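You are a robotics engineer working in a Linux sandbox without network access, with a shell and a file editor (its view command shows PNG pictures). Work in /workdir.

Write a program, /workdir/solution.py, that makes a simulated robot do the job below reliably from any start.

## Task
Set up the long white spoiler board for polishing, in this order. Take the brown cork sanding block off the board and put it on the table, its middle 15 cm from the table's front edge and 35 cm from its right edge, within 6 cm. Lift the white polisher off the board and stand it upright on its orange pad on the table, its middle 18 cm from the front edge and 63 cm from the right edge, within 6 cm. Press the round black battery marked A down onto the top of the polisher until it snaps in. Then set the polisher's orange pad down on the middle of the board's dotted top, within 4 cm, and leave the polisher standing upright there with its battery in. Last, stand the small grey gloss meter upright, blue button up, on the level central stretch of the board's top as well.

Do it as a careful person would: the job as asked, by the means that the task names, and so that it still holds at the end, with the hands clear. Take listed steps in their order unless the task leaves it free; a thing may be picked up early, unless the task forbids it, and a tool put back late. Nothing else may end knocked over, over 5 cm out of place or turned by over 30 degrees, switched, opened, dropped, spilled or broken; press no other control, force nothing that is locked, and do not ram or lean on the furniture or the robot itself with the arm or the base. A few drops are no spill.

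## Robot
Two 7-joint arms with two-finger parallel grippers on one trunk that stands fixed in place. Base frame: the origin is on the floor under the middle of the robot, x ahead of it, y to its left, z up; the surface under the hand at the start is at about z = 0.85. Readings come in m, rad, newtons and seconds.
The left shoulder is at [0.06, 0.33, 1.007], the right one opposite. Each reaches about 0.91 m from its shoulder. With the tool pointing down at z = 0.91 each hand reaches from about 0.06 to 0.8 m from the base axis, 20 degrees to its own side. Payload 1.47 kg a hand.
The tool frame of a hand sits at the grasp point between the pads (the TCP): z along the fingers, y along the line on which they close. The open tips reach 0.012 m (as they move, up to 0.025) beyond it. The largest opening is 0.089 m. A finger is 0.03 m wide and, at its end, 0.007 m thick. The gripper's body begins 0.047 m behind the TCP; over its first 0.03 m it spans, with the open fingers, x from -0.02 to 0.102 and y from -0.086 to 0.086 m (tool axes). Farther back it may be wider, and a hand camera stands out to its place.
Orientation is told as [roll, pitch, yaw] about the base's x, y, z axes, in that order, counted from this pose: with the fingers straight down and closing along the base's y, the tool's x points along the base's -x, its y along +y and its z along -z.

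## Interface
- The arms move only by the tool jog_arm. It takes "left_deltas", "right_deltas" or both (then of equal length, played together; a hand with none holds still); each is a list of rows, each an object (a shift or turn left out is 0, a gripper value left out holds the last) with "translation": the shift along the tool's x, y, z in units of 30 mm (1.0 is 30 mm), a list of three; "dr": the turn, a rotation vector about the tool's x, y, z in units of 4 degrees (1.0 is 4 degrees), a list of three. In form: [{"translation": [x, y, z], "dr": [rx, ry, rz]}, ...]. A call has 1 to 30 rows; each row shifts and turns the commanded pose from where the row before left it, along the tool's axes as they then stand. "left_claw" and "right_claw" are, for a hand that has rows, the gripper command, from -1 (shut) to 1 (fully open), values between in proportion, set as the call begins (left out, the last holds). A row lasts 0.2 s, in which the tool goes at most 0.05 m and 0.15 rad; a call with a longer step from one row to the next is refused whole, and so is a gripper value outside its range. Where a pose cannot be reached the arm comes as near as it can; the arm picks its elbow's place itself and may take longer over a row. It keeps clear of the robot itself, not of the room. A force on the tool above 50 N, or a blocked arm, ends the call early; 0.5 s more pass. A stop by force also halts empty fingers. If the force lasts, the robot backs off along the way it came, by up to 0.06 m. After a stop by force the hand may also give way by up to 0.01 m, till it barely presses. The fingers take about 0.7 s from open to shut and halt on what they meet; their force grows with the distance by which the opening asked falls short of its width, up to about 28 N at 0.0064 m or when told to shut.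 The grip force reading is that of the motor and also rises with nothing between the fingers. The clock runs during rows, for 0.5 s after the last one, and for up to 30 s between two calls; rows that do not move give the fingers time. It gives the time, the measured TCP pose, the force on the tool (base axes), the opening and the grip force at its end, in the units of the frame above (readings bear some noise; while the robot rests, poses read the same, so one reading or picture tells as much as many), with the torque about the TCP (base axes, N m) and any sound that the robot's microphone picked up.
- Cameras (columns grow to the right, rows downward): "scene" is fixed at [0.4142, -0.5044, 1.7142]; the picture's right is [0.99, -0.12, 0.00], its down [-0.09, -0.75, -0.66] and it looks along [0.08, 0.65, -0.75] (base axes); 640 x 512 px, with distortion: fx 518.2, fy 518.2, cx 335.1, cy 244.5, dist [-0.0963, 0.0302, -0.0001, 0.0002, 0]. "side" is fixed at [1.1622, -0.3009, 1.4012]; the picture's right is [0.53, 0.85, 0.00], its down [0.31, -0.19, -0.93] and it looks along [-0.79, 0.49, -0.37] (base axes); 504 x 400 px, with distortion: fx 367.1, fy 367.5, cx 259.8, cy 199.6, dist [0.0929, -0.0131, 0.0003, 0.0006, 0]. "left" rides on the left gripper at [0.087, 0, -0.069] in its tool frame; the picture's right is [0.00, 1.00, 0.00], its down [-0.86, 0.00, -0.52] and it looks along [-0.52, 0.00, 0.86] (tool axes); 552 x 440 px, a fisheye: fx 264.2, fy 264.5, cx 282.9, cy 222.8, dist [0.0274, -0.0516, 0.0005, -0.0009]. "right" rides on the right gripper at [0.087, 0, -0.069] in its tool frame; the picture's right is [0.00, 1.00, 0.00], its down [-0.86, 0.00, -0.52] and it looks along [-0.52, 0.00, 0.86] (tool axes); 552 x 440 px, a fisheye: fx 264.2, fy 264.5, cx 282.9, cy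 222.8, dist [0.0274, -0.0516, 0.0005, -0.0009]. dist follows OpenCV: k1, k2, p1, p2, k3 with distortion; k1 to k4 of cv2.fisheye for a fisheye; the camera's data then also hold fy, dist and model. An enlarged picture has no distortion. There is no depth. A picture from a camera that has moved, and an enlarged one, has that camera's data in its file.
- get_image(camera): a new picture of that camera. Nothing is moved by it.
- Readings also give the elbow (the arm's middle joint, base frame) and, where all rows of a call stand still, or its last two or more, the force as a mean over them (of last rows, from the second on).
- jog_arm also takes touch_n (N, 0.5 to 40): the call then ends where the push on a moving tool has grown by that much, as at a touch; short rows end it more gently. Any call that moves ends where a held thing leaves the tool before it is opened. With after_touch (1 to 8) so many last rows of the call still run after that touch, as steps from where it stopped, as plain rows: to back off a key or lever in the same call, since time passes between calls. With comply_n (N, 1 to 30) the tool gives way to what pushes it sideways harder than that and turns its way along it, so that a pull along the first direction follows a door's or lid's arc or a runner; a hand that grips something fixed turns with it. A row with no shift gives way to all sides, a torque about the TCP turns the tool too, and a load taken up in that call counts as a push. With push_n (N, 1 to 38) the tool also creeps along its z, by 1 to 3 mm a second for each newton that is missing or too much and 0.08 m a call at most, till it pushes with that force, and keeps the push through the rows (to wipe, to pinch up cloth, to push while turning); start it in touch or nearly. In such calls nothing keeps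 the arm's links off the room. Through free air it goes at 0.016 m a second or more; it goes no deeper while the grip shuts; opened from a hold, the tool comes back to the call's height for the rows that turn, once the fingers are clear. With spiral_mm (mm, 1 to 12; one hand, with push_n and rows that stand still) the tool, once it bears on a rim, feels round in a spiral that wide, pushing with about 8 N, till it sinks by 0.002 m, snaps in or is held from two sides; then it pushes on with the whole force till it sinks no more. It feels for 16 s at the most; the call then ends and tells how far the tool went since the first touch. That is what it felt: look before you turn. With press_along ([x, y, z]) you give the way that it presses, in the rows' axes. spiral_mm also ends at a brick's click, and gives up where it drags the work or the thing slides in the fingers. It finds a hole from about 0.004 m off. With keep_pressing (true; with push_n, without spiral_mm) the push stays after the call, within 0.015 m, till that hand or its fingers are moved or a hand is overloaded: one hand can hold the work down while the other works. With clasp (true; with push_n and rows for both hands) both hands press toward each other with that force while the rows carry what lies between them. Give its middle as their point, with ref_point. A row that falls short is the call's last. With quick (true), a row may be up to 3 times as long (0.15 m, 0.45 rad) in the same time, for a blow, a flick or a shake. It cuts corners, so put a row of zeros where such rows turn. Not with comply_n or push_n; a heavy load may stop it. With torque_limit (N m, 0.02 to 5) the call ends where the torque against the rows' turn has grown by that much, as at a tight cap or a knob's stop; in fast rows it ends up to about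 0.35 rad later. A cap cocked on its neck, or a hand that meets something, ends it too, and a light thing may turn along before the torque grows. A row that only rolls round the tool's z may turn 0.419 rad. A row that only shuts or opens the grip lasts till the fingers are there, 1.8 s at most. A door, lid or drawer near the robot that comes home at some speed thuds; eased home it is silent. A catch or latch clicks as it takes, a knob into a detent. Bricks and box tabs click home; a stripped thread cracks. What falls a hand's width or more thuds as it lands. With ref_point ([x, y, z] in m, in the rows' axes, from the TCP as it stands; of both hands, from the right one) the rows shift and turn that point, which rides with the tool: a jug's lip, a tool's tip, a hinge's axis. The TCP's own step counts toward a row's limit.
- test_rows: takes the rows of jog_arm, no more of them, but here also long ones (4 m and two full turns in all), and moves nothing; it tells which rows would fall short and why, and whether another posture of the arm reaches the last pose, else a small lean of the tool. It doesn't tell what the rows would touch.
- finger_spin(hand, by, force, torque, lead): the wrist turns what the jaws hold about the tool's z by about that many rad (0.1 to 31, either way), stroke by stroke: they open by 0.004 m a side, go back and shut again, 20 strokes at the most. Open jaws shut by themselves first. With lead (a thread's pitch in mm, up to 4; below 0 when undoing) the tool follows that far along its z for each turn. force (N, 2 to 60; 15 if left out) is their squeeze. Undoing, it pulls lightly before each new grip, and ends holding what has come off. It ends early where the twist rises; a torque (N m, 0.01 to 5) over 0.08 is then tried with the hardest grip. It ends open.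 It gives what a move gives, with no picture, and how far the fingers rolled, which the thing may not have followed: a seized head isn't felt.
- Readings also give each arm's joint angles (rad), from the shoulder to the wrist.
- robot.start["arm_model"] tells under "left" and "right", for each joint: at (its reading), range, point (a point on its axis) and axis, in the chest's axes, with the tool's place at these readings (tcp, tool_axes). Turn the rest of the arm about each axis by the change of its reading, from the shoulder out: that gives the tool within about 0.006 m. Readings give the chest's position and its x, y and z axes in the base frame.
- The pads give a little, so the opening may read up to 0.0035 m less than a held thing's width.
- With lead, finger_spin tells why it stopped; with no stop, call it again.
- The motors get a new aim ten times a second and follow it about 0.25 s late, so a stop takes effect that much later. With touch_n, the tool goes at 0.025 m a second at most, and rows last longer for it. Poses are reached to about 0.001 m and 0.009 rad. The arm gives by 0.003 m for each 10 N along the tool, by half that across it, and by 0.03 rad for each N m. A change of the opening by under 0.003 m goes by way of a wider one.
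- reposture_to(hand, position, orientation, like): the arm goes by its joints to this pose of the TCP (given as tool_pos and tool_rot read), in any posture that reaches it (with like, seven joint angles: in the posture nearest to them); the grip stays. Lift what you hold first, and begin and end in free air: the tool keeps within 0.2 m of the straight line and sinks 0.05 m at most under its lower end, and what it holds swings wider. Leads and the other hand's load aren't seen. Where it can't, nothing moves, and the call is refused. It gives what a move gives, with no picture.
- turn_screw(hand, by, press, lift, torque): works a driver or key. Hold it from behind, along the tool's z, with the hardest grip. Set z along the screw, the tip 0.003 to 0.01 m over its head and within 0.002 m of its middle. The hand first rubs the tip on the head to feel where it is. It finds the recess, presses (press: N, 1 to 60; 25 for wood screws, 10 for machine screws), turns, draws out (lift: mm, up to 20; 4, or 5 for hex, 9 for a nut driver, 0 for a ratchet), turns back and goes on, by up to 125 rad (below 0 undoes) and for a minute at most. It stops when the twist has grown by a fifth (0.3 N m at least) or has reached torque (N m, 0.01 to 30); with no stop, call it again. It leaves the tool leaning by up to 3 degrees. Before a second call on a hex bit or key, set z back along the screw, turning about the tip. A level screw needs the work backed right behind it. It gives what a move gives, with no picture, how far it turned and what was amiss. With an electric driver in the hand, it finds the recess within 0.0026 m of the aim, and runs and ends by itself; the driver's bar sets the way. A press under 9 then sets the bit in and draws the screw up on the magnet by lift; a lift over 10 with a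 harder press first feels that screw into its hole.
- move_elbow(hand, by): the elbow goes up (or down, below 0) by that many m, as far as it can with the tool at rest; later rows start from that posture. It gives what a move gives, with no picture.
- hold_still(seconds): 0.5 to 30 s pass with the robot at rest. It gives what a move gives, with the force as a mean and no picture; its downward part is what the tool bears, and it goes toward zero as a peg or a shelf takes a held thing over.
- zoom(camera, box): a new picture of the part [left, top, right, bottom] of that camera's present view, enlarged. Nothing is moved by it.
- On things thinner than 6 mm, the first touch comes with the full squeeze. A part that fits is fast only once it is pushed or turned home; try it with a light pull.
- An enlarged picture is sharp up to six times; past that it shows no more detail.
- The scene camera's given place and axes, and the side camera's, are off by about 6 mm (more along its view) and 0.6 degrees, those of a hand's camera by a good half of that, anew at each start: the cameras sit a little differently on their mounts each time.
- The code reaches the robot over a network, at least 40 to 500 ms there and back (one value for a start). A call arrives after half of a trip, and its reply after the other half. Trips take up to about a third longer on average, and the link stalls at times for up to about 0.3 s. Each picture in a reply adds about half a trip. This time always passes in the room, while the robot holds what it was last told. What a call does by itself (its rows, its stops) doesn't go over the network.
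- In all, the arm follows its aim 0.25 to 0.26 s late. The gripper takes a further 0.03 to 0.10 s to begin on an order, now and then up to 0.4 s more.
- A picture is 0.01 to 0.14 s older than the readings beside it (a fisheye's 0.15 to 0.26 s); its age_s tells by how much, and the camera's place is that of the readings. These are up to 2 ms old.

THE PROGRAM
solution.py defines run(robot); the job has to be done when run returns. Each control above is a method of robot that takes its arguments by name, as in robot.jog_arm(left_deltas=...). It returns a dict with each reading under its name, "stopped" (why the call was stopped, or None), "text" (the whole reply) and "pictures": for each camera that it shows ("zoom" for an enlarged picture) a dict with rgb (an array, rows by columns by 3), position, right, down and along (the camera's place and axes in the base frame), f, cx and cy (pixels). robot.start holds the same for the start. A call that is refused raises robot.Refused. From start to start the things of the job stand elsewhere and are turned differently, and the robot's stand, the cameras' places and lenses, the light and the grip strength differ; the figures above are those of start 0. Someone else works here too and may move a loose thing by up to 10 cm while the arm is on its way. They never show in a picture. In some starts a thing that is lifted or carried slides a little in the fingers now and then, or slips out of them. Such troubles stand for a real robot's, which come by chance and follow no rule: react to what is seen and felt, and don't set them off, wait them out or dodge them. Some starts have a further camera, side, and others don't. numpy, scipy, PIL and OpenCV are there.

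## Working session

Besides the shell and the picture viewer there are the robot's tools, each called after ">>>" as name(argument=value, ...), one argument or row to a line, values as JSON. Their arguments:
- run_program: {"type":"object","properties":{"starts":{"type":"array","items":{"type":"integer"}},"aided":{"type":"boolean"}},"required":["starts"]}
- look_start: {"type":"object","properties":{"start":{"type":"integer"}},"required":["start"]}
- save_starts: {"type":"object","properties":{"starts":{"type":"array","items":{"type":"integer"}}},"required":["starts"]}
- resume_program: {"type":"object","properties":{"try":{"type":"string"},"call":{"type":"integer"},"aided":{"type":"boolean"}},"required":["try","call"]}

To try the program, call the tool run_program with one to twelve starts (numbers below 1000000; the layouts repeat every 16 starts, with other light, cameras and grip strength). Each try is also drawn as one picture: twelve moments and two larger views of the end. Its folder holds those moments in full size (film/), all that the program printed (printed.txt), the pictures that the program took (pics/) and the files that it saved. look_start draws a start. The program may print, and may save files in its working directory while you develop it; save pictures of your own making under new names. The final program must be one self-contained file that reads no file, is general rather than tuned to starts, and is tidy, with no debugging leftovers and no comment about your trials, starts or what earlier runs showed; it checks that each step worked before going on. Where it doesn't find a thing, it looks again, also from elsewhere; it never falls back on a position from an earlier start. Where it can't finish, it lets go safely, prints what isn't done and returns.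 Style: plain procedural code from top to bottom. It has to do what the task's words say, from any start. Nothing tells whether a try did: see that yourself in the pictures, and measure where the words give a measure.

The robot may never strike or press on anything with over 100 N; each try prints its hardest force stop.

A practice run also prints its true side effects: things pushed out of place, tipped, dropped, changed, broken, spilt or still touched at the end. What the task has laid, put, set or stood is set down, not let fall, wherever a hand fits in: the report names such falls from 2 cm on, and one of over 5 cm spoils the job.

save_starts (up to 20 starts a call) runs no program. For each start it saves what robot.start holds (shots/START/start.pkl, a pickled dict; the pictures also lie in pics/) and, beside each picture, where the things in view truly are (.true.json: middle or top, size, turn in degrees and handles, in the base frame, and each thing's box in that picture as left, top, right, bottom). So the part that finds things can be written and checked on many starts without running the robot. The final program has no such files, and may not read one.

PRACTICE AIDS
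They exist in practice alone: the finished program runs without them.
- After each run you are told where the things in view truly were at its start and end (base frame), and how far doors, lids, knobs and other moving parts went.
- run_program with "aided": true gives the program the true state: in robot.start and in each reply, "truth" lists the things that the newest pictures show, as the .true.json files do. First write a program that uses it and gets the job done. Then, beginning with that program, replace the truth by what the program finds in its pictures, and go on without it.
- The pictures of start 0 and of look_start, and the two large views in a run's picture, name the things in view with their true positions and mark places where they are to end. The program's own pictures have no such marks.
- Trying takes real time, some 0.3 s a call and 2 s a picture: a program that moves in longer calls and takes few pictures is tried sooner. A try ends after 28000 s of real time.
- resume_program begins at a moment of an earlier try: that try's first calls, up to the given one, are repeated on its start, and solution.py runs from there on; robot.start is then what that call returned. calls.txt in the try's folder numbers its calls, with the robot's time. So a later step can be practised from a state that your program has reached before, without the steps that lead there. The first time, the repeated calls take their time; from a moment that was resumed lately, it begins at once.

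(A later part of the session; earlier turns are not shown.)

>>> run_program(
  starts=[1,2,4,6,13,9],
  aided=true,
)

```text
start 1: the program ran to its end; ended at 280 s after 122 calls; force stops 0; side effects: none; picture: runs/006_start1/film.png
truly, at the start (base frame, m): sanding block middle [0.67, 0.364, 0.975], turned 23.0 degrees; front table strip top [0.39, 0.48, 0.85], turned -90.0 degrees; rotary polisher middle [0.68, 0.061, 1.077], turned -121.0 degrees; spoiler top top [0.705, 0.24, 0.96], turned -90.0 degrees; gloss meter middle [0.527, -0.187, 0.883], turned 77.0 degrees; read button middle [0.533, -0.16, 0.919], slid to -0.0 (shut 0.0, open 0.003); battery pack middle [0.42, 0.32, 0.865], turned -90.0 degrees
truly, at the end (base frame, m): sanding block middle [0.409, -0.15, 0.865], turned 46.0 degrees; front table strip top [0.39, 0.48, 0.85], turned -90.0 degrees; rotary polisher middle [0.703, 0.246, 1.076], turned -95.0 degrees; spoiler top top [0.705, 0.24, 0.96], turned -90.0 degrees; gloss meter middle [0.706, 0.071, 0.993], turned 69.0 degrees; battery pack middle [0.702, 0.239, 1.171], turned -89.0 degrees
truly, parts that move: read button slides from 0 (shut) to 3 (open) mm: -0 at the start, -0 to -0 on the way, -0 at the end; speed dial turns from 0 (shut) to 100 (open) degrees: 50 at the start, 50 to 50 on the way, 50 at the end; yellow backing plate turns from 0 (shut) to 360 (open) degrees: 0 at the start, -2.4 to 0 on the way, -2.4 at the end; polisher switch slides from 0 (shut) to 10 (open) mm: -0 at the start, -0 to -0 on the way, -0 at the end
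.001   0.0038] [0.4, -1.0, -7.7]
truth polisher [0.4409 0.1322 0.85  ] -95.0 1
plan battery 1.65 [0.42  0.32  0.879 0.    0.    2.618]
grip battery 0.0743 25.5 [0.8, -0.3, 0.4]
lift None 0.0743 [0.19, -0.34, -2.03] [0.01, -0.01, -0.01]
carry True [0.442 0.132 1.074 0.    0.    2.615] None 0.0743 [ 0.997 -0.173 -0.463  1.81  -0.077  1.491  0.017]
   inhand [-0.     -0.0003  0.0128] was [-0.0004  0.0005  0.0131] 0 [0.442, 0.132, 1.092]
touch stopped in row 16 (left hand): the force on the tool changed by as much as was asked; the commanded pose now lies on the row's line, as far along as the tool got [ 0.0017 -0.0007  0.0027  0.     -0.005  -0.002 ] stopped in row 16 (left hand): the force on the tool changed by as much as was asked; the commanded pose now lies on the row's line, as far along as the tool got None
spiral [ 0.0041  0.0004 -0.0057  0.018   0.014   0.005 ] stopped in row 10 (left hand): it sank and bears again, or is held from two sides; the commanded pose is now the measured one None
[{'name': 'rotary polisher', 'centre': [0.444, 0.14, 0.966], 'size': [0.092, 0.077, 0.17], 'yaw': -97.0, 'tilt': 1, 'foot_top_z': [0.88, 1.053]}, {'name': 'battery pack', 'centre': [0.445, 0.135, 1.061], 'size': [0.075, 0.075, 0.031], 'yaw': -92.0, 'tilt': 1, 'foot_top_z': [1.045, 1.078]}]
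plan polisher 1.8 [ 0.442  0.131  0.967  0.    -1.309  0.471]
grip polisher 0.0708 25.2 [-0.2, 0.5, 0.4]
lift None 0.0708 [0.07, 0.0, -11.68] [-0.04, 0.08, -0.02]
carry True [ 0.702  0.239  1.078  0.    -1.302  0.511] None 0.0708 [ 0.953  0.166 -0.672  1.908 -1.576  0.719 -1.171]
   inhand [-0.0003  0.0059  0.006 ] was [ 0.0157 -0.0004  0.0072] 1 [0.705, 0.247, 1.109]
down stopped in row 25 (left hand): the force on the tool changed by as much as was asked; the commanded pose now lies on the row's line, as far along as the tool got [-0.      0.0001  0.0005 -0.009  -0.007   0.0136] [-0.7, -1.0, -7.9]
plan meter 2.83 [ 0.525 -0.194  0.914  0.    -0.733 -4.939]
grip meter 0.0378 25.5 [1.0, 0.8, 1.0]
lift None 0.0378 [-0.12, -0.06, -3.17] [-0.03, 0.04, 0.02]
carry True [ 0.703  0.063  1.023  0.    -0.735  1.218] None 0.0378 [0.258 0.639 0.274 1.18  0.457 0.84  2.135]
   inhand [ 0.0149 -0.0003  0.0274] was [0.0152 0.0002 0.0273] 0 [0.707, 0.07, 1.025]
down stopped in row 25 (right hand): the force on the tool changed by as much as was asked; the commanded pose now lies on the row's line, as far along as the tool got [ 0.0002  0.0003  0.      0.      0.     -0.0048] [0.2, -0.7, -1.5]

start 2: the program ran to its end; ended at 289 s after 122 calls; force stops 0; side effects: none; picture: runs/006_start2/film.png
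truly, at the start (base frame, m): sanding block middle [0.769, 0.374, 0.975], turned 175.0 degrees; front table strip top [0.44, 0.48, 0.85], turned -90.0 degrees; rotary polisher middle [0.73, 0.061, 1.077], turned -121.0 degrees; spoiler top top [0.755, 0.24, 0.96], turned -90.0 degrees; gloss meter middle [0.632, -0.032, 0.883], turned 27.0 degrees
truly, at the end (base frame, m): sanding block middle [0.46, -0.149, 0.865], turned -180.0 degrees; front table strip top [0.44, 0.48, 0.85], turned -90.0 degrees; rotary polisher middle [0.754, 0.246, 1.077], turned -108.0 degrees; spoiler top top [0.755, 0.24, 0.96], turned -90.0 degrees; gloss meter middle [0.707, 0.001, 0.993], turned 44.0 degrees
truly, parts that move: speed dial turns from 0 (shut) to 100 (open) degrees: 50 at the start, 50 to 50 on the way, 50 at the end; yellow backing plate turns from 0 (shut) to 360 (open) degrees: 0 at the start, -2.3 to 0 on the way, -2.3 at the end; read button slides from 0 (shut) to 3 (open) mm: -0 at the start, -0 to -0 on the way, -0 at the end; polisher switch slides from 0 (shut) to 10 (open) mm: -0 at the start, -0 to -0 on the way, -0 at the end
tery 0.0743 24.1 [-0.1, 0.4, -0.3]
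lift None 0.0743 [-0.04, 0.2, -1.75] [0.01, -0.01, 0.02]
carry True [0.49  0.13  1.073 0.    0.003 2.618] None 0.0743 [ 0.216 -0.01   0.215  1.66   0.005  1.491 -0.093]
   inhand [0.0014 0.0006 0.0129] was [ 0.0005 -0.0002  0.0129] 0 [0.49, 0.13, 1.091]
touch stopped in row 17 (left hand): the force on the tool changed by as much as was asked; the commanded pose now lies on the row's line, as far along as the tool got [ 0.0007 -0.0006  0.0026  0.004  -0.003  -0.    ] stopped in row 17 (left hand): the force on the tool changed by as much as was asked; the commanded pose now lies on the row's line, as far along as the tool got None
spiral [ 0.0059  0.0008 -0.0055  0.018   0.022   0.004 ] stopped in row 10 (left hand): it sank and bears again, or is held from two sides; the commanded pose is now the measured one snap
[{'name': 'rotary polisher', 'centre': [0.494, 0.139, 0.966], 'size': [0.092, 0.077, 0.17], 'yaw': -102.0, 'tilt': 1, 'foot_top_z': [0.88, 1.053]}, {'name': 'battery pack', 'centre': [0.493, 0.133, 1.062], 'size': [0.075, 0.075, 0.031], 'yaw': -92.0, 'tilt': 1, 'foot_top_z': [1.045, 1.078]}]
truth polisher [0.493  0.1312 0.849 ] -102.0 1
plan polisher 1.82 [ 0.491  0.13   0.967  0.    -1.309  0.384]
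grip polisher 0.0704 24.0 [0.3, 0.2, 0.8]
lift None 0.0704 [-0.28, 0.02, -11.79] [0.02, 0.03, -0.02]
carry True [ 0.754  0.24   1.078  0.    -1.307  0.281] None 0.0704 [ 0.171  0.234  0.026  1.772 -1.838  0.487 -1.143]
   inhand [-0.0011  0.0061  0.005 ] was [ 0.0159 -0.0001  0.0057] 1 [0.757, 0.247, 1.109]
down stopped in row 25 (left hand): the force on the tool changed by as much as was asked; the commanded pose now lies on the row's line, as far along as the tool got [ 0.0015  0.0001  0.0003 -0.007  -0.002   0.0022] [0.1, 0.0, -8.3]
truth polisher [0.7522 0.2384 0.959 ] -108.0 1
plan meter 3.94 [ 0.628 -0.034  0.914  0.     0.524 -2.67 ]
grip meter 0.0381 23.8 [0.1, 0.4, -0.3]
lift None 0.0381 [-3.56, -1.46, -13.32] [-0.09, 0.53, -0.04]
carry True [ 0.74   0.045  1.024  0.     0.525 -2.271] None 0.0381 [ 0.26   0.817  0.426  0.827 -0.138  1.023 -0.358]
   inhand [-0.0194  0.0003  0.0216] was [-0.0107 -0.0004  0.0295] 46 [0.736, 0.042, 1.036]
down stopped in row 13 (right hand): the force on the tool changed by as much as was asked; the commanded pose now lies on the row's line, as far along as the tool got [-0.0006 -0.0001  0.0285  0.011   0.012   0.0066] [0.2, -0.3, -1.6]
truth meter [0.707 0.001 0.96 ] 44.0 0

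start 4: the program ran to its end; ended at 254 s after 118 calls; force stops 0; side effects: none; picture: runs/006_start4/film.png
truly, at the start (base frame, m): sanding block middle [0.736, 0.262, 0.975], turned 51.0 degrees; front table strip top [0.39, 0.43, 0.85], turned -90.0 degrees; rotary polisher middle [0.68, 0.011, 1.077], turned -121.0 degrees; spoiler top top [0.705, 0.19, 0.96], turned -90.0 degrees; gloss meter middle [0.562, -0.025, 0.883], turned -85.0 degrees; battery pack middle [0.42, 0.27, 0.865], turned -90.0 degrees; read button middle [0.564, -0.053, 0.919], slid to -0.0 (shut 0.0, open 0.003)
truly, at the end (base frame, m): sanding block middle [0.41, -0.2, 0.865], turned 0.0 degrees; front table strip top [0.39, 0.43, 0.85], turned -90.0 degrees; rotary polisher middle [0.703, 0.196, 1.076], turned -95.0 degrees; spoiler top top [0.705, 0.19, 0.96], turned -90.0 degrees; gloss meter middle [0.706, 0.021, 0.993], turned -110.0 degrees
truly, parts that move: read button slides from 0 (shut) to 3 (open) mm: -0 at the start, -0 to -0 on the way, -0 at the end; yellow backing plate turns from 0 (shut) to 360 (open) degrees: 0 at the start, -2.2 to 0 on the way, -2.2 at the end; polisher switch slides from 0 (shut) to 10 (open) mm: -0 at the start, -0 to -0 on the way, -0 at the end; speed dial turns from 0 (shut) to 100 (open) degrees: 50 at the start, 50 to 50 on the way, 50 at the end
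 [0.42  0.27  0.879 0.    0.    2.618]
grip battery 0.0746 28.1 [0.1, -0.4, 0.3]
lift None 0.0746 [0.3, -0.13, -1.67] [-0.02, 0.05, 0.0]
carry True [ 0.442  0.08   1.073  0.    -0.007  2.623] None 0.0746 [ 1.251 -0.082 -0.634  1.726 -0.054  1.487  0.108]
   inhand [ 0.0006 -0.0002  0.0126] was [-0.0001  0.0007  0.0129] 1 [0.442, 0.08, 1.089]
touch stopped in row 17 (left hand): the force on the tool changed by as much as was asked; the commanded pose now lies on the row's line, as far along as the tool got [ 0.0002  0.0004  0.0027  0.003   0.     -0.005 ] stopped in row 17 (left hand): the force on the tool changed by as much as was asked; the commanded pose now lies on the row's line, as far along as the tool got None
spiral [ 0.0058 -0.0024 -0.0056  0.007   0.021   0.004 ] stopped in row 10 (left hand): it sank and bears again, or is held from two sides; the commanded pose is now the measured one None
[{'name': 'rotary polisher', 'centre': [0.446, 0.088, 0.966], 'size': [0.092, 0.077, 0.17], 'yaw': -96.0, 'tilt': 1, 'foot_top_z': [0.88, 1.053]}, {'name': 'battery pack', 'centre': [0.447, 0.082, 1.061], 'size': [0.075, 0.075, 0.031], 'yaw': -92.0, 'tilt': 1, 'foot_top_z': [1.045, 1.078]}]
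truth polisher [0.4458 0.0802 0.849 ] -96.0 1
plan polisher 1.47 [ 0.444  0.08   0.967  0.    -1.309  0.314]
grip polisher 0.0707 27.9 [0.3, -0.7, -0.1]
lift None 0.0707 [-0.1, -0.06, -11.9] [-0.03, 0.04, -0.01]
carry True [ 0.703  0.189  1.078  0.    -1.307  0.348] None 0.0707 [ 1.157  0.201 -0.873  1.902 -1.632  0.553 -1.133]
   inhand [0.0006 0.0067 0.0044] was [ 0.0161 -0.      0.0067] 2 [0.705, 0.195, 1.107]
down stopped in row 24 (left hand): the force on the tool changed by as much as was asked; the commanded pose now lies on the row's line, as far along as the tool got [ 0.0011  0.0001  0.001   0.002   0.     -0.0069] [-0.1, 0.6, -8.0]
truth polisher [0.7029 0.1882 0.96  ] -95.0 1
plan meter 3.88 [ 0.562 -0.03   0.928  0.     0.524 -1.484]
grip meter 0.0381 27.7 [0.4, -0.8, 0.8]
lift None 0.0381 [0.21, -0.06, -3.0] [0.0, 0.0, -0.01]
carry True [ 0.704  0.015  1.038  0.     0.523 -1.914] None 0.0381 [ 0.38   0.688  0.     0.937  0.415  1.189 -0.937]
   inhand [-0.018   0.0003  0.0416] was [-0.0181 -0.0002  0.0413] 0 [0.705, 0.019, 1.022]
down stopped in row 23 (right hand): the force on the tool changed by as much as was asked; the commanded pose now lies on the row's line, as far along as the tool got [0.0008 0.0007 0.0002 0.001  0.     0.0003] [-0.4, 0.0, -0.6]

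start 6: the program ran to its end; ended at 299 s after 122 calls; force stops 0; side effects: gloss meter tipped; picture: runs/006_start6/film.png
truly, at the start (base frame, m): sanding block middle [0.706, 0.368, 0.975], turned -39.0 degrees; front table strip top [0.39, 0.48, 0.85], turned -90.0 degrees; rotary polisher middle [0.68, 0.061, 1.077], turned -121.0 degrees; spoiler top top [0.705, 0.24, 0.96], turned -90.0 degrees; gloss meter middle [0.634, -0.168, 0.883], turned -80.0 degrees; battery pack middle [0.42, 0.32, 0.865], turned -90.0 degrees
truly, at the end (base frame, m): sanding block middle [0.41, -0.151, 0.865], turned -90.0 degrees; front table strip top [0.39, 0.48, 0.85], turned -90.0 degrees; rotary polisher middle [0.702, 0.247, 1.076], turned -94.0 degrees; spoiler top top [0.705, 0.24, 0.96], turned -90.0 degrees; gloss meter middle [0.678, -0.012, 1.018], turned -98.0 degrees; battery pack middle [0.7, 0.24, 1.171], turned -89.0 degrees
truly, parts that move: yellow backing plate turns from 0 (shut) to 360 (open) degrees: 0 at the start, -3.3 to 0 on the way, -3.3 at the end; read button slides from 0 (shut) to 3 (open) mm: -0 at the start, -0 to -0 on the way, -0 at the end; polisher switch slides from 0 (shut) to 10 (open) mm: -0 at the start, -0 to -0 on the way, -0 at the end; speed dial turns from 0 (shut) to 100 (open) degrees: 50 at the start, 50 to 50 on the way, 50 at the end
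uch as was asked; the commanded pose now lies on the row's line, as far along as the tool got [ 0.001  -0.0005  0.003   0.     -0.005   0.006 ] stopped in row 16 (left hand): the force on the tool changed by as much as was asked; the commanded pose now lies on the row's line, as far along as the tool got None
spiral [ 0.0022 -0.0031 -0.0054  0.      0.009   0.006 ] stopped in row 10 (left hand): it sank and bears again, or is held from two sides; the commanded pose is now the measured one None
[{'name': 'rotary polisher', 'centre': [0.446, 0.135, 0.966], 'size': [0.092, 0.077, 0.17], 'yaw': -97.0, 'tilt': 1, 'foot_top_z': [0.88, 1.053]}, {'name': 'battery pack', 'centre': [0.446, 0.129, 1.061], 'size': [0.075, 0.075, 0.031], 'yaw': -92.0, 'tilt': 1, 'foot_top_z': [1.045, 1.078]}]
plan polisher 1.8 [ 0.444  0.126  0.967  0.    -1.309  0.471]
grip polisher 0.0707 27.8 [0.7, 0.5, 1.9]
lift None 0.0707 [0.53, 0.09, -11.73] [0.0, 0.03, 0.02]
carry True [ 0.703  0.239  1.078  0.    -1.304  0.53 ] None 0.0707 [ 1.367  0.307 -1.166  1.904 -1.415  0.599 -1.194]
   inhand [-0.001   0.0057  0.0059] was [ 0.0158 -0.0002  0.007 ] 2 [0.704, 0.246, 1.107]
down stopped in row 24 (left hand): the force on the tool changed by as much as was asked; the commanded pose now lies on the row's line, as far along as the tool got [-0.0002  0.0006  0.0004 -0.014  -0.007   0.0156] [0.2, 1.3, -8.6]
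truth polisher [0.7021 0.2392 0.96  ] -94.0 1
plan meter 6.6 [ 0.641 -0.21   0.931  0.175  0.524 -1.396]
grip meter 0.0402 27.6 [0.4, 0.2, 0.6]
lift None 0.0396 [-5.7, -0.1, -4.94] [-0.21, 0.27, 0.42]
carry False [ 0.69   0.03   1.041  0.     0.524 -1.92 ] None 0.038 [ 0.468  0.642 -0.106  0.976  0.489  1.169 -0.93 ]
   inhand [-0.0584  0.0002  0.0428] was [ 0.0133 -0.0108  0.0623] 90 [0.683, 0.003, 1.018]
carry False [ 0.678  0.03   1.041  0.     0.524 -1.92 ] None 0.038 [ 0.485  0.581 -0.106  1.073  0.475  1.133 -0.937]
   inhand [-0.0578 -0.0004  0.0432] was [ 0.0133 -0.0108  0.0623] 90 [0.671, 0.003, 1.018]
carry True [ 0.69   0.01   1.041  0.     0.524 -1.92 ] None 0.038 [ 0.445  0.588 -0.094  1.079  0.494  1.143 -0.988]
   inhand [-0.0542  0.0002  0.0364] was [ 0.0133 -0.0108  0.0623] 90 [0.678, -0.013, 1.018]
down stopped in row 3 (right hand): the force on the tool changed by as much as was asked; the commanded pose now lies on the row's line, as far along as the tool got [-0.0028  0.0038  0.032   0.009   0.013   0.0116] [0.4, -1.2, -2.8]
truth meter [ 0.678 -0.012  0.96 ] -98.0 90

start 13: the program ran to its end; ended at 265 s after 119 calls; force stops 0; side effects: none; picture: runs/006_start13/film.png
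truly, at the start (base frame, m): sanding block middle [0.738, 0.258, 0.975], turned -96.0 degrees; front table strip top [0.39, 0.43, 0.85], turned -90.0 degrees; rotary polisher middle [0.68, 0.011, 1.077], turned -121.0 degrees; spoiler top top [0.705, 0.19, 0.96], turned -90.0 degrees; gloss meter middle [0.573, -0.126, 0.883], turned 75.0 degrees; battery pack middle [0.42, 0.27, 0.865], turned -90.0 degrees; read button middle [0.58, -0.099, 0.919], slid to -0.0 (shut 0.0, open 0.003)
truly, at the end (base frame, m): sanding block middle [0.416, -0.201, 0.865], turned -92.0 degrees; front table strip top [0.39, 0.43, 0.85], turned -90.0 degrees; rotary polisher middle [0.702, 0.195, 1.076], turned -95.0 degrees; spoiler top top [0.705, 0.19, 0.96], turned -90.0 degrees; gloss meter middle [0.706, 0.02, 0.993], turned 70.0 degrees
truly, parts that move: read button slides from 0 (shut) to 3 (open) mm: -0 at the start, -0 to -0 on the way, -0 at the end; speed dial turns from 0 (shut) to 100 (open) degrees: 50 at the start, 50 to 50 on the way, 50 at the end; yellow backing plate turns from 0 (shut) to 360 (open) degrees: 0 at the start, -0.8 to 0 on the way, -0.8 at the end; polisher switch slides from 0 (shut) to 10 (open) mm: -0 at the start, -0 to -0 on the way, -0 at the end
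ry 1.63 [0.42  0.27  0.879 0.    0.    2.618]
grip battery 0.0745 27.6 [-0.6, 0.3, 2.6]
lift None 0.0745 [-0.22, 0.01, -1.76] [0.04, 0.04, -0.02]
carry True [0.443 0.083 1.075 0.    0.007 2.616] None 0.0745 [ 1.976 -0.272 -1.218  1.723 -0.258  1.513  0.264]
   inhand [0.0007 0.0009 0.0139] was [0.0004 0.0005 0.0141] 0 [0.443, 0.081, 1.09]
touch stopped in row 15 (left hand): the force on the tool changed by as much as was asked; the commanded pose now lies on the row's line, as far along as the tool got [ 0.0003 -0.0008  0.0026 -0.002  -0.003  -0.005 ] stopped in row 15 (left hand): the force on the tool changed by as much as was asked; the commanded pose now lies on the row's line, as far along as the tool got None
spiral [ 0.0051 -0.0021  0.      0.003  -0.003   0.002 ] stopped in row 10 (left hand): it sank and bears again, or is held from two sides; the commanded pose is now the measured one snap
[{'name': 'rotary polisher', 'centre': [0.446, 0.091, 0.966], 'size': [0.092, 0.077, 0.17], 'yaw': -96.0, 'tilt': 1, 'foot_top_z': [0.88, 1.053]}, {'name': 'battery pack', 'centre': [0.447, 0.085, 1.062], 'size': [0.075, 0.075, 0.031], 'yaw': -90.0, 'tilt': 1, 'foot_top_z': [1.045, 1.078]}]
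truth polisher [0.4458 0.0832 0.849 ] -96.0 1
plan polisher 1.47 [ 0.444  0.083  0.967  0.    -1.309  0.314]
grip polisher 0.0699 27.9 [-0.5, 0.1, 0.8]
lift None 0.0699 [-0.11, 0.13, -11.64] [0.0, 0.04, 0.0]
carry True [ 0.704  0.189  1.078  0.    -1.309  0.344] None 0.0699 [ 2.334 -0.464 -1.731  1.937 -1.977  1.08  -1.253]
   inhand [-0.0017  0.0075  0.0042] was [0.0157 0.0004 0.0056] 1 [0.705, 0.197, 1.109]
down stopped in row 25 (left hand): the force on the tool changed by as much as was asked; the commanded pose now lies on the row's line, as far along as the tool got [-0.0006 -0.0006  0.0007  0.     -0.001  -0.0049] [0.6, -0.2, -9.3]
truth polisher [0.7019 0.1872 0.96  ] -95.0 1
plan meter 2.63 [ 0.572 -0.131  0.914  0.     0.524 -1.833]
grip meter 0.0381 27.7 [0.1, -0.2, 0.2]
lift None 0.0381 [0.09, 0.04, -2.92] [0.01, 0.0, -0.02]
carry True [ 0.703  0.015  1.024  0.     0.525 -1.919] None 0.0381 [ 0.391  0.661  0.     1.018  0.417  1.131 -0.956]
   inhand [-0.0117  0.0001  0.0295] was [-0.0113  0.0006  0.0296] 0 [0.702, 0.021, 1.022]
down stopped in row 24 (right hand): the force on the tool changed by as much as was asked; the commanded pose now lies on the row's line, as far along as the tool got [ 0.0012 -0.0001  0.      0.      0.     -0.0027] [0.0, -1.5, -1.7]

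start 9: the program ran to its end; ended at 278 s after 116 calls; force stops 0; side effects: none; picture: runs/006_start9/film.png
truly, at the start (base frame, m): sanding block middle [0.72, 0.184, 0.975], turned 13.0 degrees; front table strip top [0.44, 0.43, 0.85], turned -90.0 degrees; rotary polisher middle [0.73, 0.011, 1.077], turned -121.0 degrees; spoiler top top [0.755, 0.19, 0.96], turned -90.0 degrees; gloss meter middle [0.6, -0.127, 0.883], turned -66.0 degrees
truly, at the end (base frame, m): sanding block middle [0.459, -0.202, 0.865], turned -45.0 degrees; front table strip top [0.44, 0.43, 0.85], turned -90.0 degrees; rotary polisher middle [0.755, 0.195, 1.076], turned -110.0 degrees; spoiler top top [0.755, 0.19, 0.96], turned -90.0 degrees; gloss meter middle [0.756, 0.019, 0.993], turned 50.0 degrees
truly, parts that move: yellow backing plate turns from 0 (shut) to 360 (open) degrees: 0 at the start, -2.2 to 0 on the way, -2.1 at the end; read button slides from 0 (shut) to 3 (open) mm: -0 at the start, -0 to -0 on the way, -0 at the end; speed dial turns from 0 (shut) to 100 (open) degrees: 50 at the start, 50 to 50 on the way, 50 at the end; polisher switch slides from 0 (shut) to 10 (open) mm: -0 at the start, -0 to -0 on the way, -0 at the end
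6.0 1
plan battery 1.63 [0.47  0.27  0.879 0.    0.    2.618]
grip battery 0.0745 28.1 [-0.3, -0.7, -0.3]
lift None 0.0745 [0.17, 0.12, -1.91] [0.05, 0.0, 0.02]
carry True [0.491 0.079 1.073 0.    0.003 2.615] None 0.0745 [ 0.122  0.079  0.433  1.569 -0.038  1.497  0.033]
   inhand [-0.0002 -0.0001  0.0137] was [ 0.0002 -0.0011  0.0138] 0 [0.49, 0.079, 1.089]
touch stopped in row 15 (left hand): the force on the tool changed by as much as was asked; the commanded pose now lies on the row's line, as far along as the tool got [ 0.0003 -0.0004  0.0039  0.002  -0.003  -0.004 ] stopped in row 15 (left hand): the force on the tool changed by as much as was asked; the commanded pose now lies on the row's line, as far along as the tool got None
spiral [ 0.0065 -0.0011 -0.0052  0.017   0.011   0.005 ] stopped in row 10 (left hand): it sank and bears again, or is held from two sides; the commanded pose is now the measured one None
[{'name': 'rotary polisher', 'centre': [0.495, 0.085, 0.966], 'size': [0.092, 0.077, 0.17], 'yaw': -108.0, 'tilt': 1, 'foot_top_z': [0.88, 1.053]}, {'name': 'battery pack', 'centre': [0.495, 0.08, 1.061], 'size': [0.075, 0.075, 0.031], 'yaw': -92.0, 'tilt': 1, 'foot_top_z': [1.045, 1.078]}]
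plan polisher 1.73 [ 0.491  0.077  0.967  0.    -1.309  0.192]
grip polisher 0.0705 28.1 [0.3, 0.8, -0.2]
lift None 0.0705 [0.24, -0.11, -11.77] [-0.01, 0.07, 0.04]
carry True [ 0.753  0.19   1.078  0.    -1.309  0.17 ] None 0.0705 [ 0.147  0.258  0.113  1.745 -1.899  0.447 -1.122]
   inhand [-0.0012  0.0066  0.0061] was [ 0.0161 -0.0001  0.0068] 1 [0.758, 0.196, 1.107]
down stopped in row 27 (left hand): the force on the tool changed by as much as was asked; the commanded pose now lies on the row's line, as far along as the tool got [ 0.0011  0.0001 -0.0004 -0.019  -0.002   0.0135] [-0.2, -0.6, -8.7]
truth polisher [0.7529 0.1875 0.959 ] -110.0 1
plan meter 3.42 [ 0.597 -0.121  0.914  0.     0.733 -4.294]
grip meter 0.0378 28.1 [0.9, 0.7, 0.4]
lift None 0.0378 [0.08, -0.36, -3.42] [0.0, 0.02, 0.01]
carry True [0.751 0.014 1.024 0.    0.73  4.02 ] None 0.0378 [-0.171  0.805  0.918  1.227 -0.429  0.675 -0.288]
   inhand [-0.016   0.0004  0.0281] was [-0.0157 -0.0008  0.0275] 0 [0.756, 0.019, 1.022]
down stopped in row 23 (right hand): the force on the tool changed by as much as was asked; the commanded pose now lies on the row's line, as far along as the tool got [-0.0000e+00 -8.0000e-04  8.0000e-04  5.0000e-03  1.0000e-03 -6.2836e+00] [-0.1, 0.8, -1.8]
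```

```bash
cd /workdir && wc -l src/*.py && cat src/a_head.py src/b_plan.py
```

```text
   32 src/a_head.py
  271 src/b_plan.py
   78 src/c_move.py
   27 src/d_truth.py
  243 src/e_job.py
  651 total
"""Set up the spoiler board for polishing.

A pose is [x, y, z, roll, pitch, yaw] as the robot reads it. A thing is a dict with the middle of its
foot ("at"), its "yaw" and its "size". All that is known of the room is kept in one dict, w.
"""
import itertools

import cv2
import numpy as np
from scipy.optimize import least_squares, minimize
from scipy.spatial.distance import cdist
from scipy.spatial.transform import Rotation

TABLE_Z = 0.85
BOARD_HEIGHT = 0.11
SIZES = {"block": (0.11, 0.062, 0.03), "meter": (0.116, 0.038, 0.066),
         "battery": (0.075, 0.075, 0.031), "polisher": (0.078, 0.078, 0.202)}
GRIP_WIDTHS = {"block": 0.062, "meter": 0.038, "battery": 0.075, "polisher": 0.07}
FULL_OPENING = 0.089
SPIGOT = 0.007
TOOL_DOWN = np.diag([-1.0, 1.0, -1.0])
UP = np.array([0.0, 0.0, 1.0])
POINTING_DOWN = (1.0, -0.1, -0.6, 1.6, 0.0, 1.6, 0.0)
POINTING_AHEAD = (1.3, -0.1, -0.7, 2.3, -1.9, 0.8, -0.8)
SIDE = {"left": 1, "right": -1}
OTHER = {"left": "right", "right": "left"}


class Unfinished(Exception):
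    """A step cannot be completed."""


# ---------------------------------------------------------------- geometry and the arms

def wrap(angle, period=2 * np.pi):
    return (angle + period / 2) % period - period / 2


def heading(yaw):
    return np.array([np.cos(yaw), np.sin(yaw), 0.0])


def yawed(yaw):
    return Rotation.from_euler("z", yaw).as_matrix()


def axes_of(pose):
    """The tool's axes, as columns, for one pose or many."""
    return Rotation.from_euler("xyz", np.asarray(pose)[..., 3:]).as_matrix() @ TOOL_DOWN


def shifted(pose, by):
    return np.concatenate([pose[..., :3] + by, pose[..., 3:]], axis=-1)


def backed_off(pose, by):
    return shifted(pose, -by * axes_of(pose)[..., 2])


def pose_of(w, hand):
    return np.array([*w["now"][hand + "_tool_pos"], *w["now"][hand + "_tool_rot"]])


def joints_of(w, hand):
    return np.array(w["now"][hand + "_joint angles"])


def arm_chain(w, hand, joints):
    """Tool places, tool axes, joint points and joint axes for rows of joint angles."""
    model = w["arms"][hand]
    turn = np.tile(np.array(w["now"]["chest axes"]).T, (len(joints), 1, 1))
    origin = np.tile(w["now"]["chest position"], (len(joints), 1))
    points, axes = [], []
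    for i in range(7):
        point, axis = np.array(model["point"][i]), np.array(model["axis"][i])
        points.append(origin + turn @ point)
        axes.append(turn @ axis)
        turn = turn @ Rotation.from_rotvec(np.outer(joints[:, i] - model["at"][i], axis)).as_matrix()
        origin = points[-1] - turn @ point
    return (origin + turn @ np.array(model["tcp"]), turn @ np.array(model["tool_axes"]).T,
            np.stack(points, 1), np.stack(axes, 1))


def tip_reach(opening):
    """How far the fingertips stand beyond the TCP."""
    return 0.025 - 0.0635 + np.sqrt(0.0635 ** 2 - (max(opening - 0.012, 0) / 2) ** 2)


def hand_balls(opening):
    """The hand as balls [x, y, z, radius] in the tool's axes."""
    tip, half = tip_reach(opening), opening / 2
    knuckle = np.interp(opening, [0, 0.044, 0.089], [0.052, 0.072, 0.086]) - 0.008
    balls = [[0.093, 0, -0.079, 0.02], [0.062, 0, -0.103, 0.01], [-0.044, 0, -0.097, 0.028],
             [0, 0, -0.068, 0.021], [0, 0, -0.19, 0.042], [0, 0, -0.24, 0.048]]
    for s in (1, -1):
        balls += [[x, s * (half + 0.004), tip - 0.004, 0.004] for x in (-0.011, 0.011)]
        balls += [[x, s * (half + 0.006), tip - 0.02, 0.006] for x in (-0.009, 0.009)]
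        balls += [[0, s * (half + 0.007), tip - 0.043, 0.009], [0, s * knuckle, tip - 0.072, 0.01],
                  [0, s * (half + 0.007 + knuckle) / 2, tip - 0.057, 0.009], [0, s * 0.031, -0.068, 0.021],
                  [0, s * 0.024, -0.1, 0.03], [0, s * 0.014, -0.14, 0.038]]
    return np.array(balls)


def arm_balls(points):
    """The forearm and elbow as balls in the base frame."""
    share = np.linspace(0, 1, 5)[:, None]
    middles = points[:, None, 3] * (1 - share) + points[:, None, 5] * share
    return np.concatenate([middles, np.full(middles.shape[:2] + (1,), 0.065)], axis=2)


def body_balls(w, hand, joints, tool_balls):
    place, turn, points, _ = arm_chain(w, hand, joints)
    middles = place[:, None] + tool_balls[:, :3] @ turn.transpose(0, 2, 1)
    radii = np.broadcast_to(tool_balls[:, 3:], middles.shape[:2] + (1,))
    return np.concatenate([np.concatenate([middles, radii], axis=2), arm_balls(points)], axis=1)


def outline_points(thing, count=24):
    """Points round a thing's foot and round its top."""
    length, width, height = thing["size"]
    if length == width:
        angles = np.arange(count) * 2 * np.pi / count
        ring = np.c_[np.cos(angles), np.sin(angles)] * width / 2
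    else:
        ring = np.array([[x * length / 2, y * width / 2] for x in (-1, 0, 1) for y in (-1, 1)])
    local = np.array([[x, y, z] for z in (0, height) for x, y in ring])
    return thing["at"] + local @ yawed(thing["yaw"]).T


def load_balls(thing, grasp):
    """A thing that is gripped at this pose, as balls in the tool's axes."""
    local = (outline_points(thing, 8) - grasp[:3]) @ axes_of(grasp)
    local = np.vstack([local, (local[:len(local) // 2] + local[len(local) // 2:]) / 2])
    return np.c_[local, np.zeros(len(local))]


def gap_to_thing(thing, points):
    length, width, height = thing["size"]
    local = (points - thing["at"] - UP * height / 2) @ yawed(thing["yaw"])
    if length == width:
        over = np.stack([np.hypot(local[..., 0], local[..., 1]) - width / 2,
                         np.abs(local[..., 2]) - height / 2], axis=-1)
    else:
        over = np.abs(local) - np.array(thing["size"]) / 2
    return np.linalg.norm(np.maximum(over, 0), axis=-1) + np.minimum(over.max(axis=-1), 0)


def gap_to_board(w, points):
    """The board bows back and droops toward its ends, and its front face slopes."""
    local = (points - w["board"]["at"]) @ yawed(w["board"]["yaw"])
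    deep, along = local[..., 0], np.abs(local[..., 1])
    above = local[..., 2] + np.interp(along, [0.38, 0.45, 0.55], [0, 0.015, 0.06])
    lip = np.interp(along, [0.1, 0.2, 0.3, 0.4, 0.6], [-0.105, -0.092, -0.07, -0.04, 0.02])
    slope = np.interp(along, [0, 0.39, 0.43, 0.47], [0.5, 0.3, 0.6, 1.2])
    before = (lip + slope * np.clip(local[..., 2] + 0.05, 0, 0.05) - deep) / np.hypot(1, slope)
    over = np.stack([above, before, along - 0.58], axis=-1)
    return np.linalg.norm(np.maximum(over, 0), axis=-1) + np.minimum(over.max(axis=-1), 0)


def gap_to_room(w, points, without=()):
    """Distance from points to the table, the screen at its right edge, the board and the things."""
    if "board" not in w:
        return points[..., 2] - TABLE_Z - 0.25
    local = (points - w["table"]["at"]) @ yawed(w["table"]["yaw"])
    gaps = [local[..., 2], np.maximum(local[..., 1], 0.2 - local[..., 0]), gap_to_board(w, points)]
    gaps += [gap_to_thing(thing, points) for name, thing in w["things"].items() if name not in without]
    return np.min(gaps, axis=0)


def simulate(w, hand, joints, routes, tool_balls, without=(), steps=14):
    """Follow routes (route, waypoint, pose) as the arm would, by the least change of its joints.

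    Gives, for each route and step, the joints, the margin left to the joints' ends (below zero
    where the pose is missed) and the least gap to the room and to the other arm.
    """
    limits = np.array(w["arms"][hand]["range"])
    limits[3] = [0.42, 3.0]
    other = body_balls(w, OTHER[hand], joints_of(w, OTHER[hand])[None], hand_balls(FULL_OPENING))[0]
    other = other[other[:, 3] > 0.015]
    q = np.array(np.broadcast_to(joints, (len(routes), 7)))
    trail, margins, gaps = [], [], []
    for leg, share in itertools.product(range(routes.shape[1] - 1), np.arange(1, steps + 1) / steps):
        aim = routes[:, leg] * (1 - share) + routes[:, leg + 1] * share
        aim_axes = axes_of(aim)
        for _ in range(3):
            place, turn, points, axes = arm_chain(w, hand, q)
            twist = Rotation.from_matrix(aim_axes @ turn.transpose(0, 2, 1)).as_rotvec()
            error = np.c_[aim[:, :3] - place, twist]
            jacobian = np.concatenate([np.cross(axes, place[:, None] - points), axes], axis=2)
            square = jacobian.transpose(0, 2, 1) @ jacobian + 1e-4 * np.eye(6)
            q = q + np.clip((jacobian @ np.linalg.solve(square, error[..., None]))[..., 0], -0.4, 0.4)
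        margin = np.minimum(q - limits[:, 0], limits[:, 1] - q).min(axis=1)
        margin = np.minimum(margin, 3 * (points[:, 3, 2] - points[:, 0, 2] - 0.08))
        margins.append(np.where(np.linalg.norm(error, axis=1) < 0.004, margin, -1))
        trail.append(q)
        if tool_balls is not None:
            balls = body_balls(w, hand, q, tool_balls)
            apart = cdist(balls[..., :3].reshape(-1, 3), other[:, :3]) - other[:, 3] - 0.04
            gap = np.minimum(gap_to_room(w, balls[..., :3], without), apart.min(axis=1).reshape(len(q), -1))
            gaps.append((gap - balls[..., 3]).min(axis=1))
    return np.stack(trail, 1), np.stack(margins, 1), np.array(gaps).T


def nearest_turn(start, goal):
    """The goal with its yaw reached from the start the short way round."""
    goal = np.array(goal)
    goal[..., 5] = start[5] + wrap(goal[..., 5] - start[5])
    return goal


def poses_at(w, hand, joints):
    place, turn, _, _ = arm_chain(w, hand, joints)
    return np.c_[place, Rotation.from_matrix(turn @ TOOL_DOWN).as_euler("xyz")]


def rank_poses(w, hand, joints, poses, costs, way, tool_balls, without=(), least_gap=0.002):
    """Those of the poses that the arm can work at, best first, each as (cost, pose, posture on arrival).

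    The arm sets out from the joints given, and tries each yaw both ways round.
    way(poses) gives the waypoints that the hand passes at the place.
    """
    start = poses_at(w, hand, np.array([joints]))[0]
    short = nearest_turn(start, poses)
    long = short - 2 * np.pi * np.outer(np.where(short[:, 5] > start[5], 1, -1), [0, 0, 0, 0, 0, 1])
    poses, costs = np.vstack([short, long]), np.tile(costs, 2)
    local = np.stack(way(poses), axis=1)
    direct = np.stack([np.broadcast_to(start, poses.shape), local[:, 0]], axis=1)
    arrival, margins, _ = simulate(w, hand, joints, direct, None, steps=16)
    costs = costs + 0.4 * (margins < 0.1).sum(axis=1) + 0.1 * np.abs(poses[:, 5] - start[5])
    near = np.flatnonzero(margins[:, -1] > 0.1)
    if not len(near):
        return []
    poses, costs, arrival = poses[near], costs[near], arrival[near, -1]
    trail, margins, gaps = simulate(w, hand, arrival, local[near], tool_balls, without, steps=5)
    margin, gap = margins.min(axis=1), gaps.min(axis=1)
    costs += 4 * np.maximum(0.45 - margin, 0) + 150 * np.maximum(least_gap + 0.012 - gap, 0)
    costs += 2 * np.maximum(0.4 - trail[:, :, 5].min(axis=1), 0)
    return [(costs[i], poses[i], arrival[i]) for i in np.argsort(costs) if margin[i] > 0.1 and gap[i] > least_gap]


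def random_routes(w, hand, start, joints, goal, posture, count, spread, level):
    """Routes of seven poses, from direct to roundabout.

    A level route keeps the tool's tilt. Else half of them follow the joints' own way to the posture.
    """
    random = np.random.default_rng(count)
    goals = np.tile(nearest_turn(start, goal), (count, 1, 1))
    goals[2::3, 0, 5] -= 2 * np.pi * np.sign(goals[0, 0, 5] - start[5])
    share = np.sort(random.uniform(-0.3, 1.3, (count, 2, 1)).clip(0, 1), axis=1)
    share[:3] = [[1 / 3], [2 / 3]]
    scale = spread * np.linspace(0, 1, count)[:, None, None] * min(1, 0.3 + 4 * np.linalg.norm(goals[0] - start))
    vias = start + share * (goals - start)
    vias += scale * random.normal(0, 1, (count, 2, 6)) * [0.1, 0.1, 0.03, 0, 0 if level else 0.3, 0.5]
    vias[:, :, 2] += scale[:, 0] * random.uniform(0, 0.25, (count, 1))
    vias[1::2, :, 2] = vias[1::2, :, 2].max(axis=1, keepdims=True)
    vias[:, :, 4] = vias[:, :, 4].clip(-1.4, 1.4)
    corners = np.concatenate([np.tile(start, (count, 1, 1)), vias, goals], axis=1)
    routes = np.repeat(corners, 2, axis=1)
    routes = (routes[:, 1:] + routes[:, :-1]) / 2
    if level:
        return routes
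    share = np.linspace(0, 1, 7)[:, None]
    bulge = scale * np.sin(np.pi * share)
    trail = joints + share * (posture - joints) + bulge * random.normal(0, 0.25, (count, 1, 7))
    jointwise = poses_at(w, hand, trail.reshape(-1, 7)).reshape(count, 7, 6)
    jointwise[:, :, 2] += bulge[..., 0] * random.uniform(0, 0.25, (count, 1))
    jointwise[:, 0], jointwise[:, -1] = start, goal
    jointwise[:, :, 5] = np.unwrap(jointwise[:, :, 5], axis=1)
    return np.vstack([routes, jointwise])


def plan_route(w, hand, start, joints, goal, posture, tool_balls, level=False):
    """Waypoints that lead clear of everything to the goal and end near the posture, or None."""
    ends = np.array([[start, start], [goal, goal]])
    _, margins, gaps = simulate(w, hand, np.array([joints, posture]), ends, tool_balls, steps=1)
    least_margin, least_gap = min(0.1, margins[0, 0] - 0.03), min(0.02, gaps.min() - 0.004)

    def judge(routes, first_joints, steps):
        trail, margins, gaps = simulate(w, hand, first_joints, routes, tool_balls, steps=steps)
        legs = np.diff(routes, axis=1)
        astray = np.abs(trail[:, -1] - posture)[:, 3:].max(axis=1)
        costs = np.linalg.norm(legs[..., :3], axis=2).sum(axis=1) + 0.1 * np.abs(legs[..., 3:]).sum(axis=(1, 2))
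        costs += 12 * np.maximum(0.045 - gaps, 0).mean(axis=1) + 10 * np.maximum(0.03 - gaps.min(axis=1), 0)
        costs += 2 * np.maximum(0.35 - margins.min(axis=1), 0) + 0.5 * astray
        costs += 0.1 * steps * np.abs(np.diff(trail, axis=1)).max(axis=(1, 2))
        safe = (gaps.min(axis=1) > least_gap) & (margins.min(axis=1) > least_margin) & (astray < 0.6)
        return np.where(safe, costs, np.inf)

    # The best routes are tried again, more finely and with the elbow swung a little to either side.
    place, _, points, axes = arm_chain(w, hand, joints[None])
    swing = np.linalg.svd(np.c_[np.cross(axes[0], place - points[0]), axes[0]].T)[2][-1]
    for count, spread in ((45, 0.7), (240, 1.3)):
        routes = random_routes(w, hand, start, joints, goal, posture, count, spread, level)
        costs = judge(routes, joints, 6)
        routes = routes[np.argsort(costs)[:min(6, np.isfinite(costs).sum())]]
        if len(routes):
            swung = np.tile([joints - 0.03 * swing, joints + 0.03 * swing], (len(routes), 1))
            costs = judge(np.repeat(routes, 2, axis=0), swung, 14).reshape(-1, 2).max(axis=1)
            if np.isfinite(costs).any():
                return routes[np.argmin(costs), 1:]
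    return None
```

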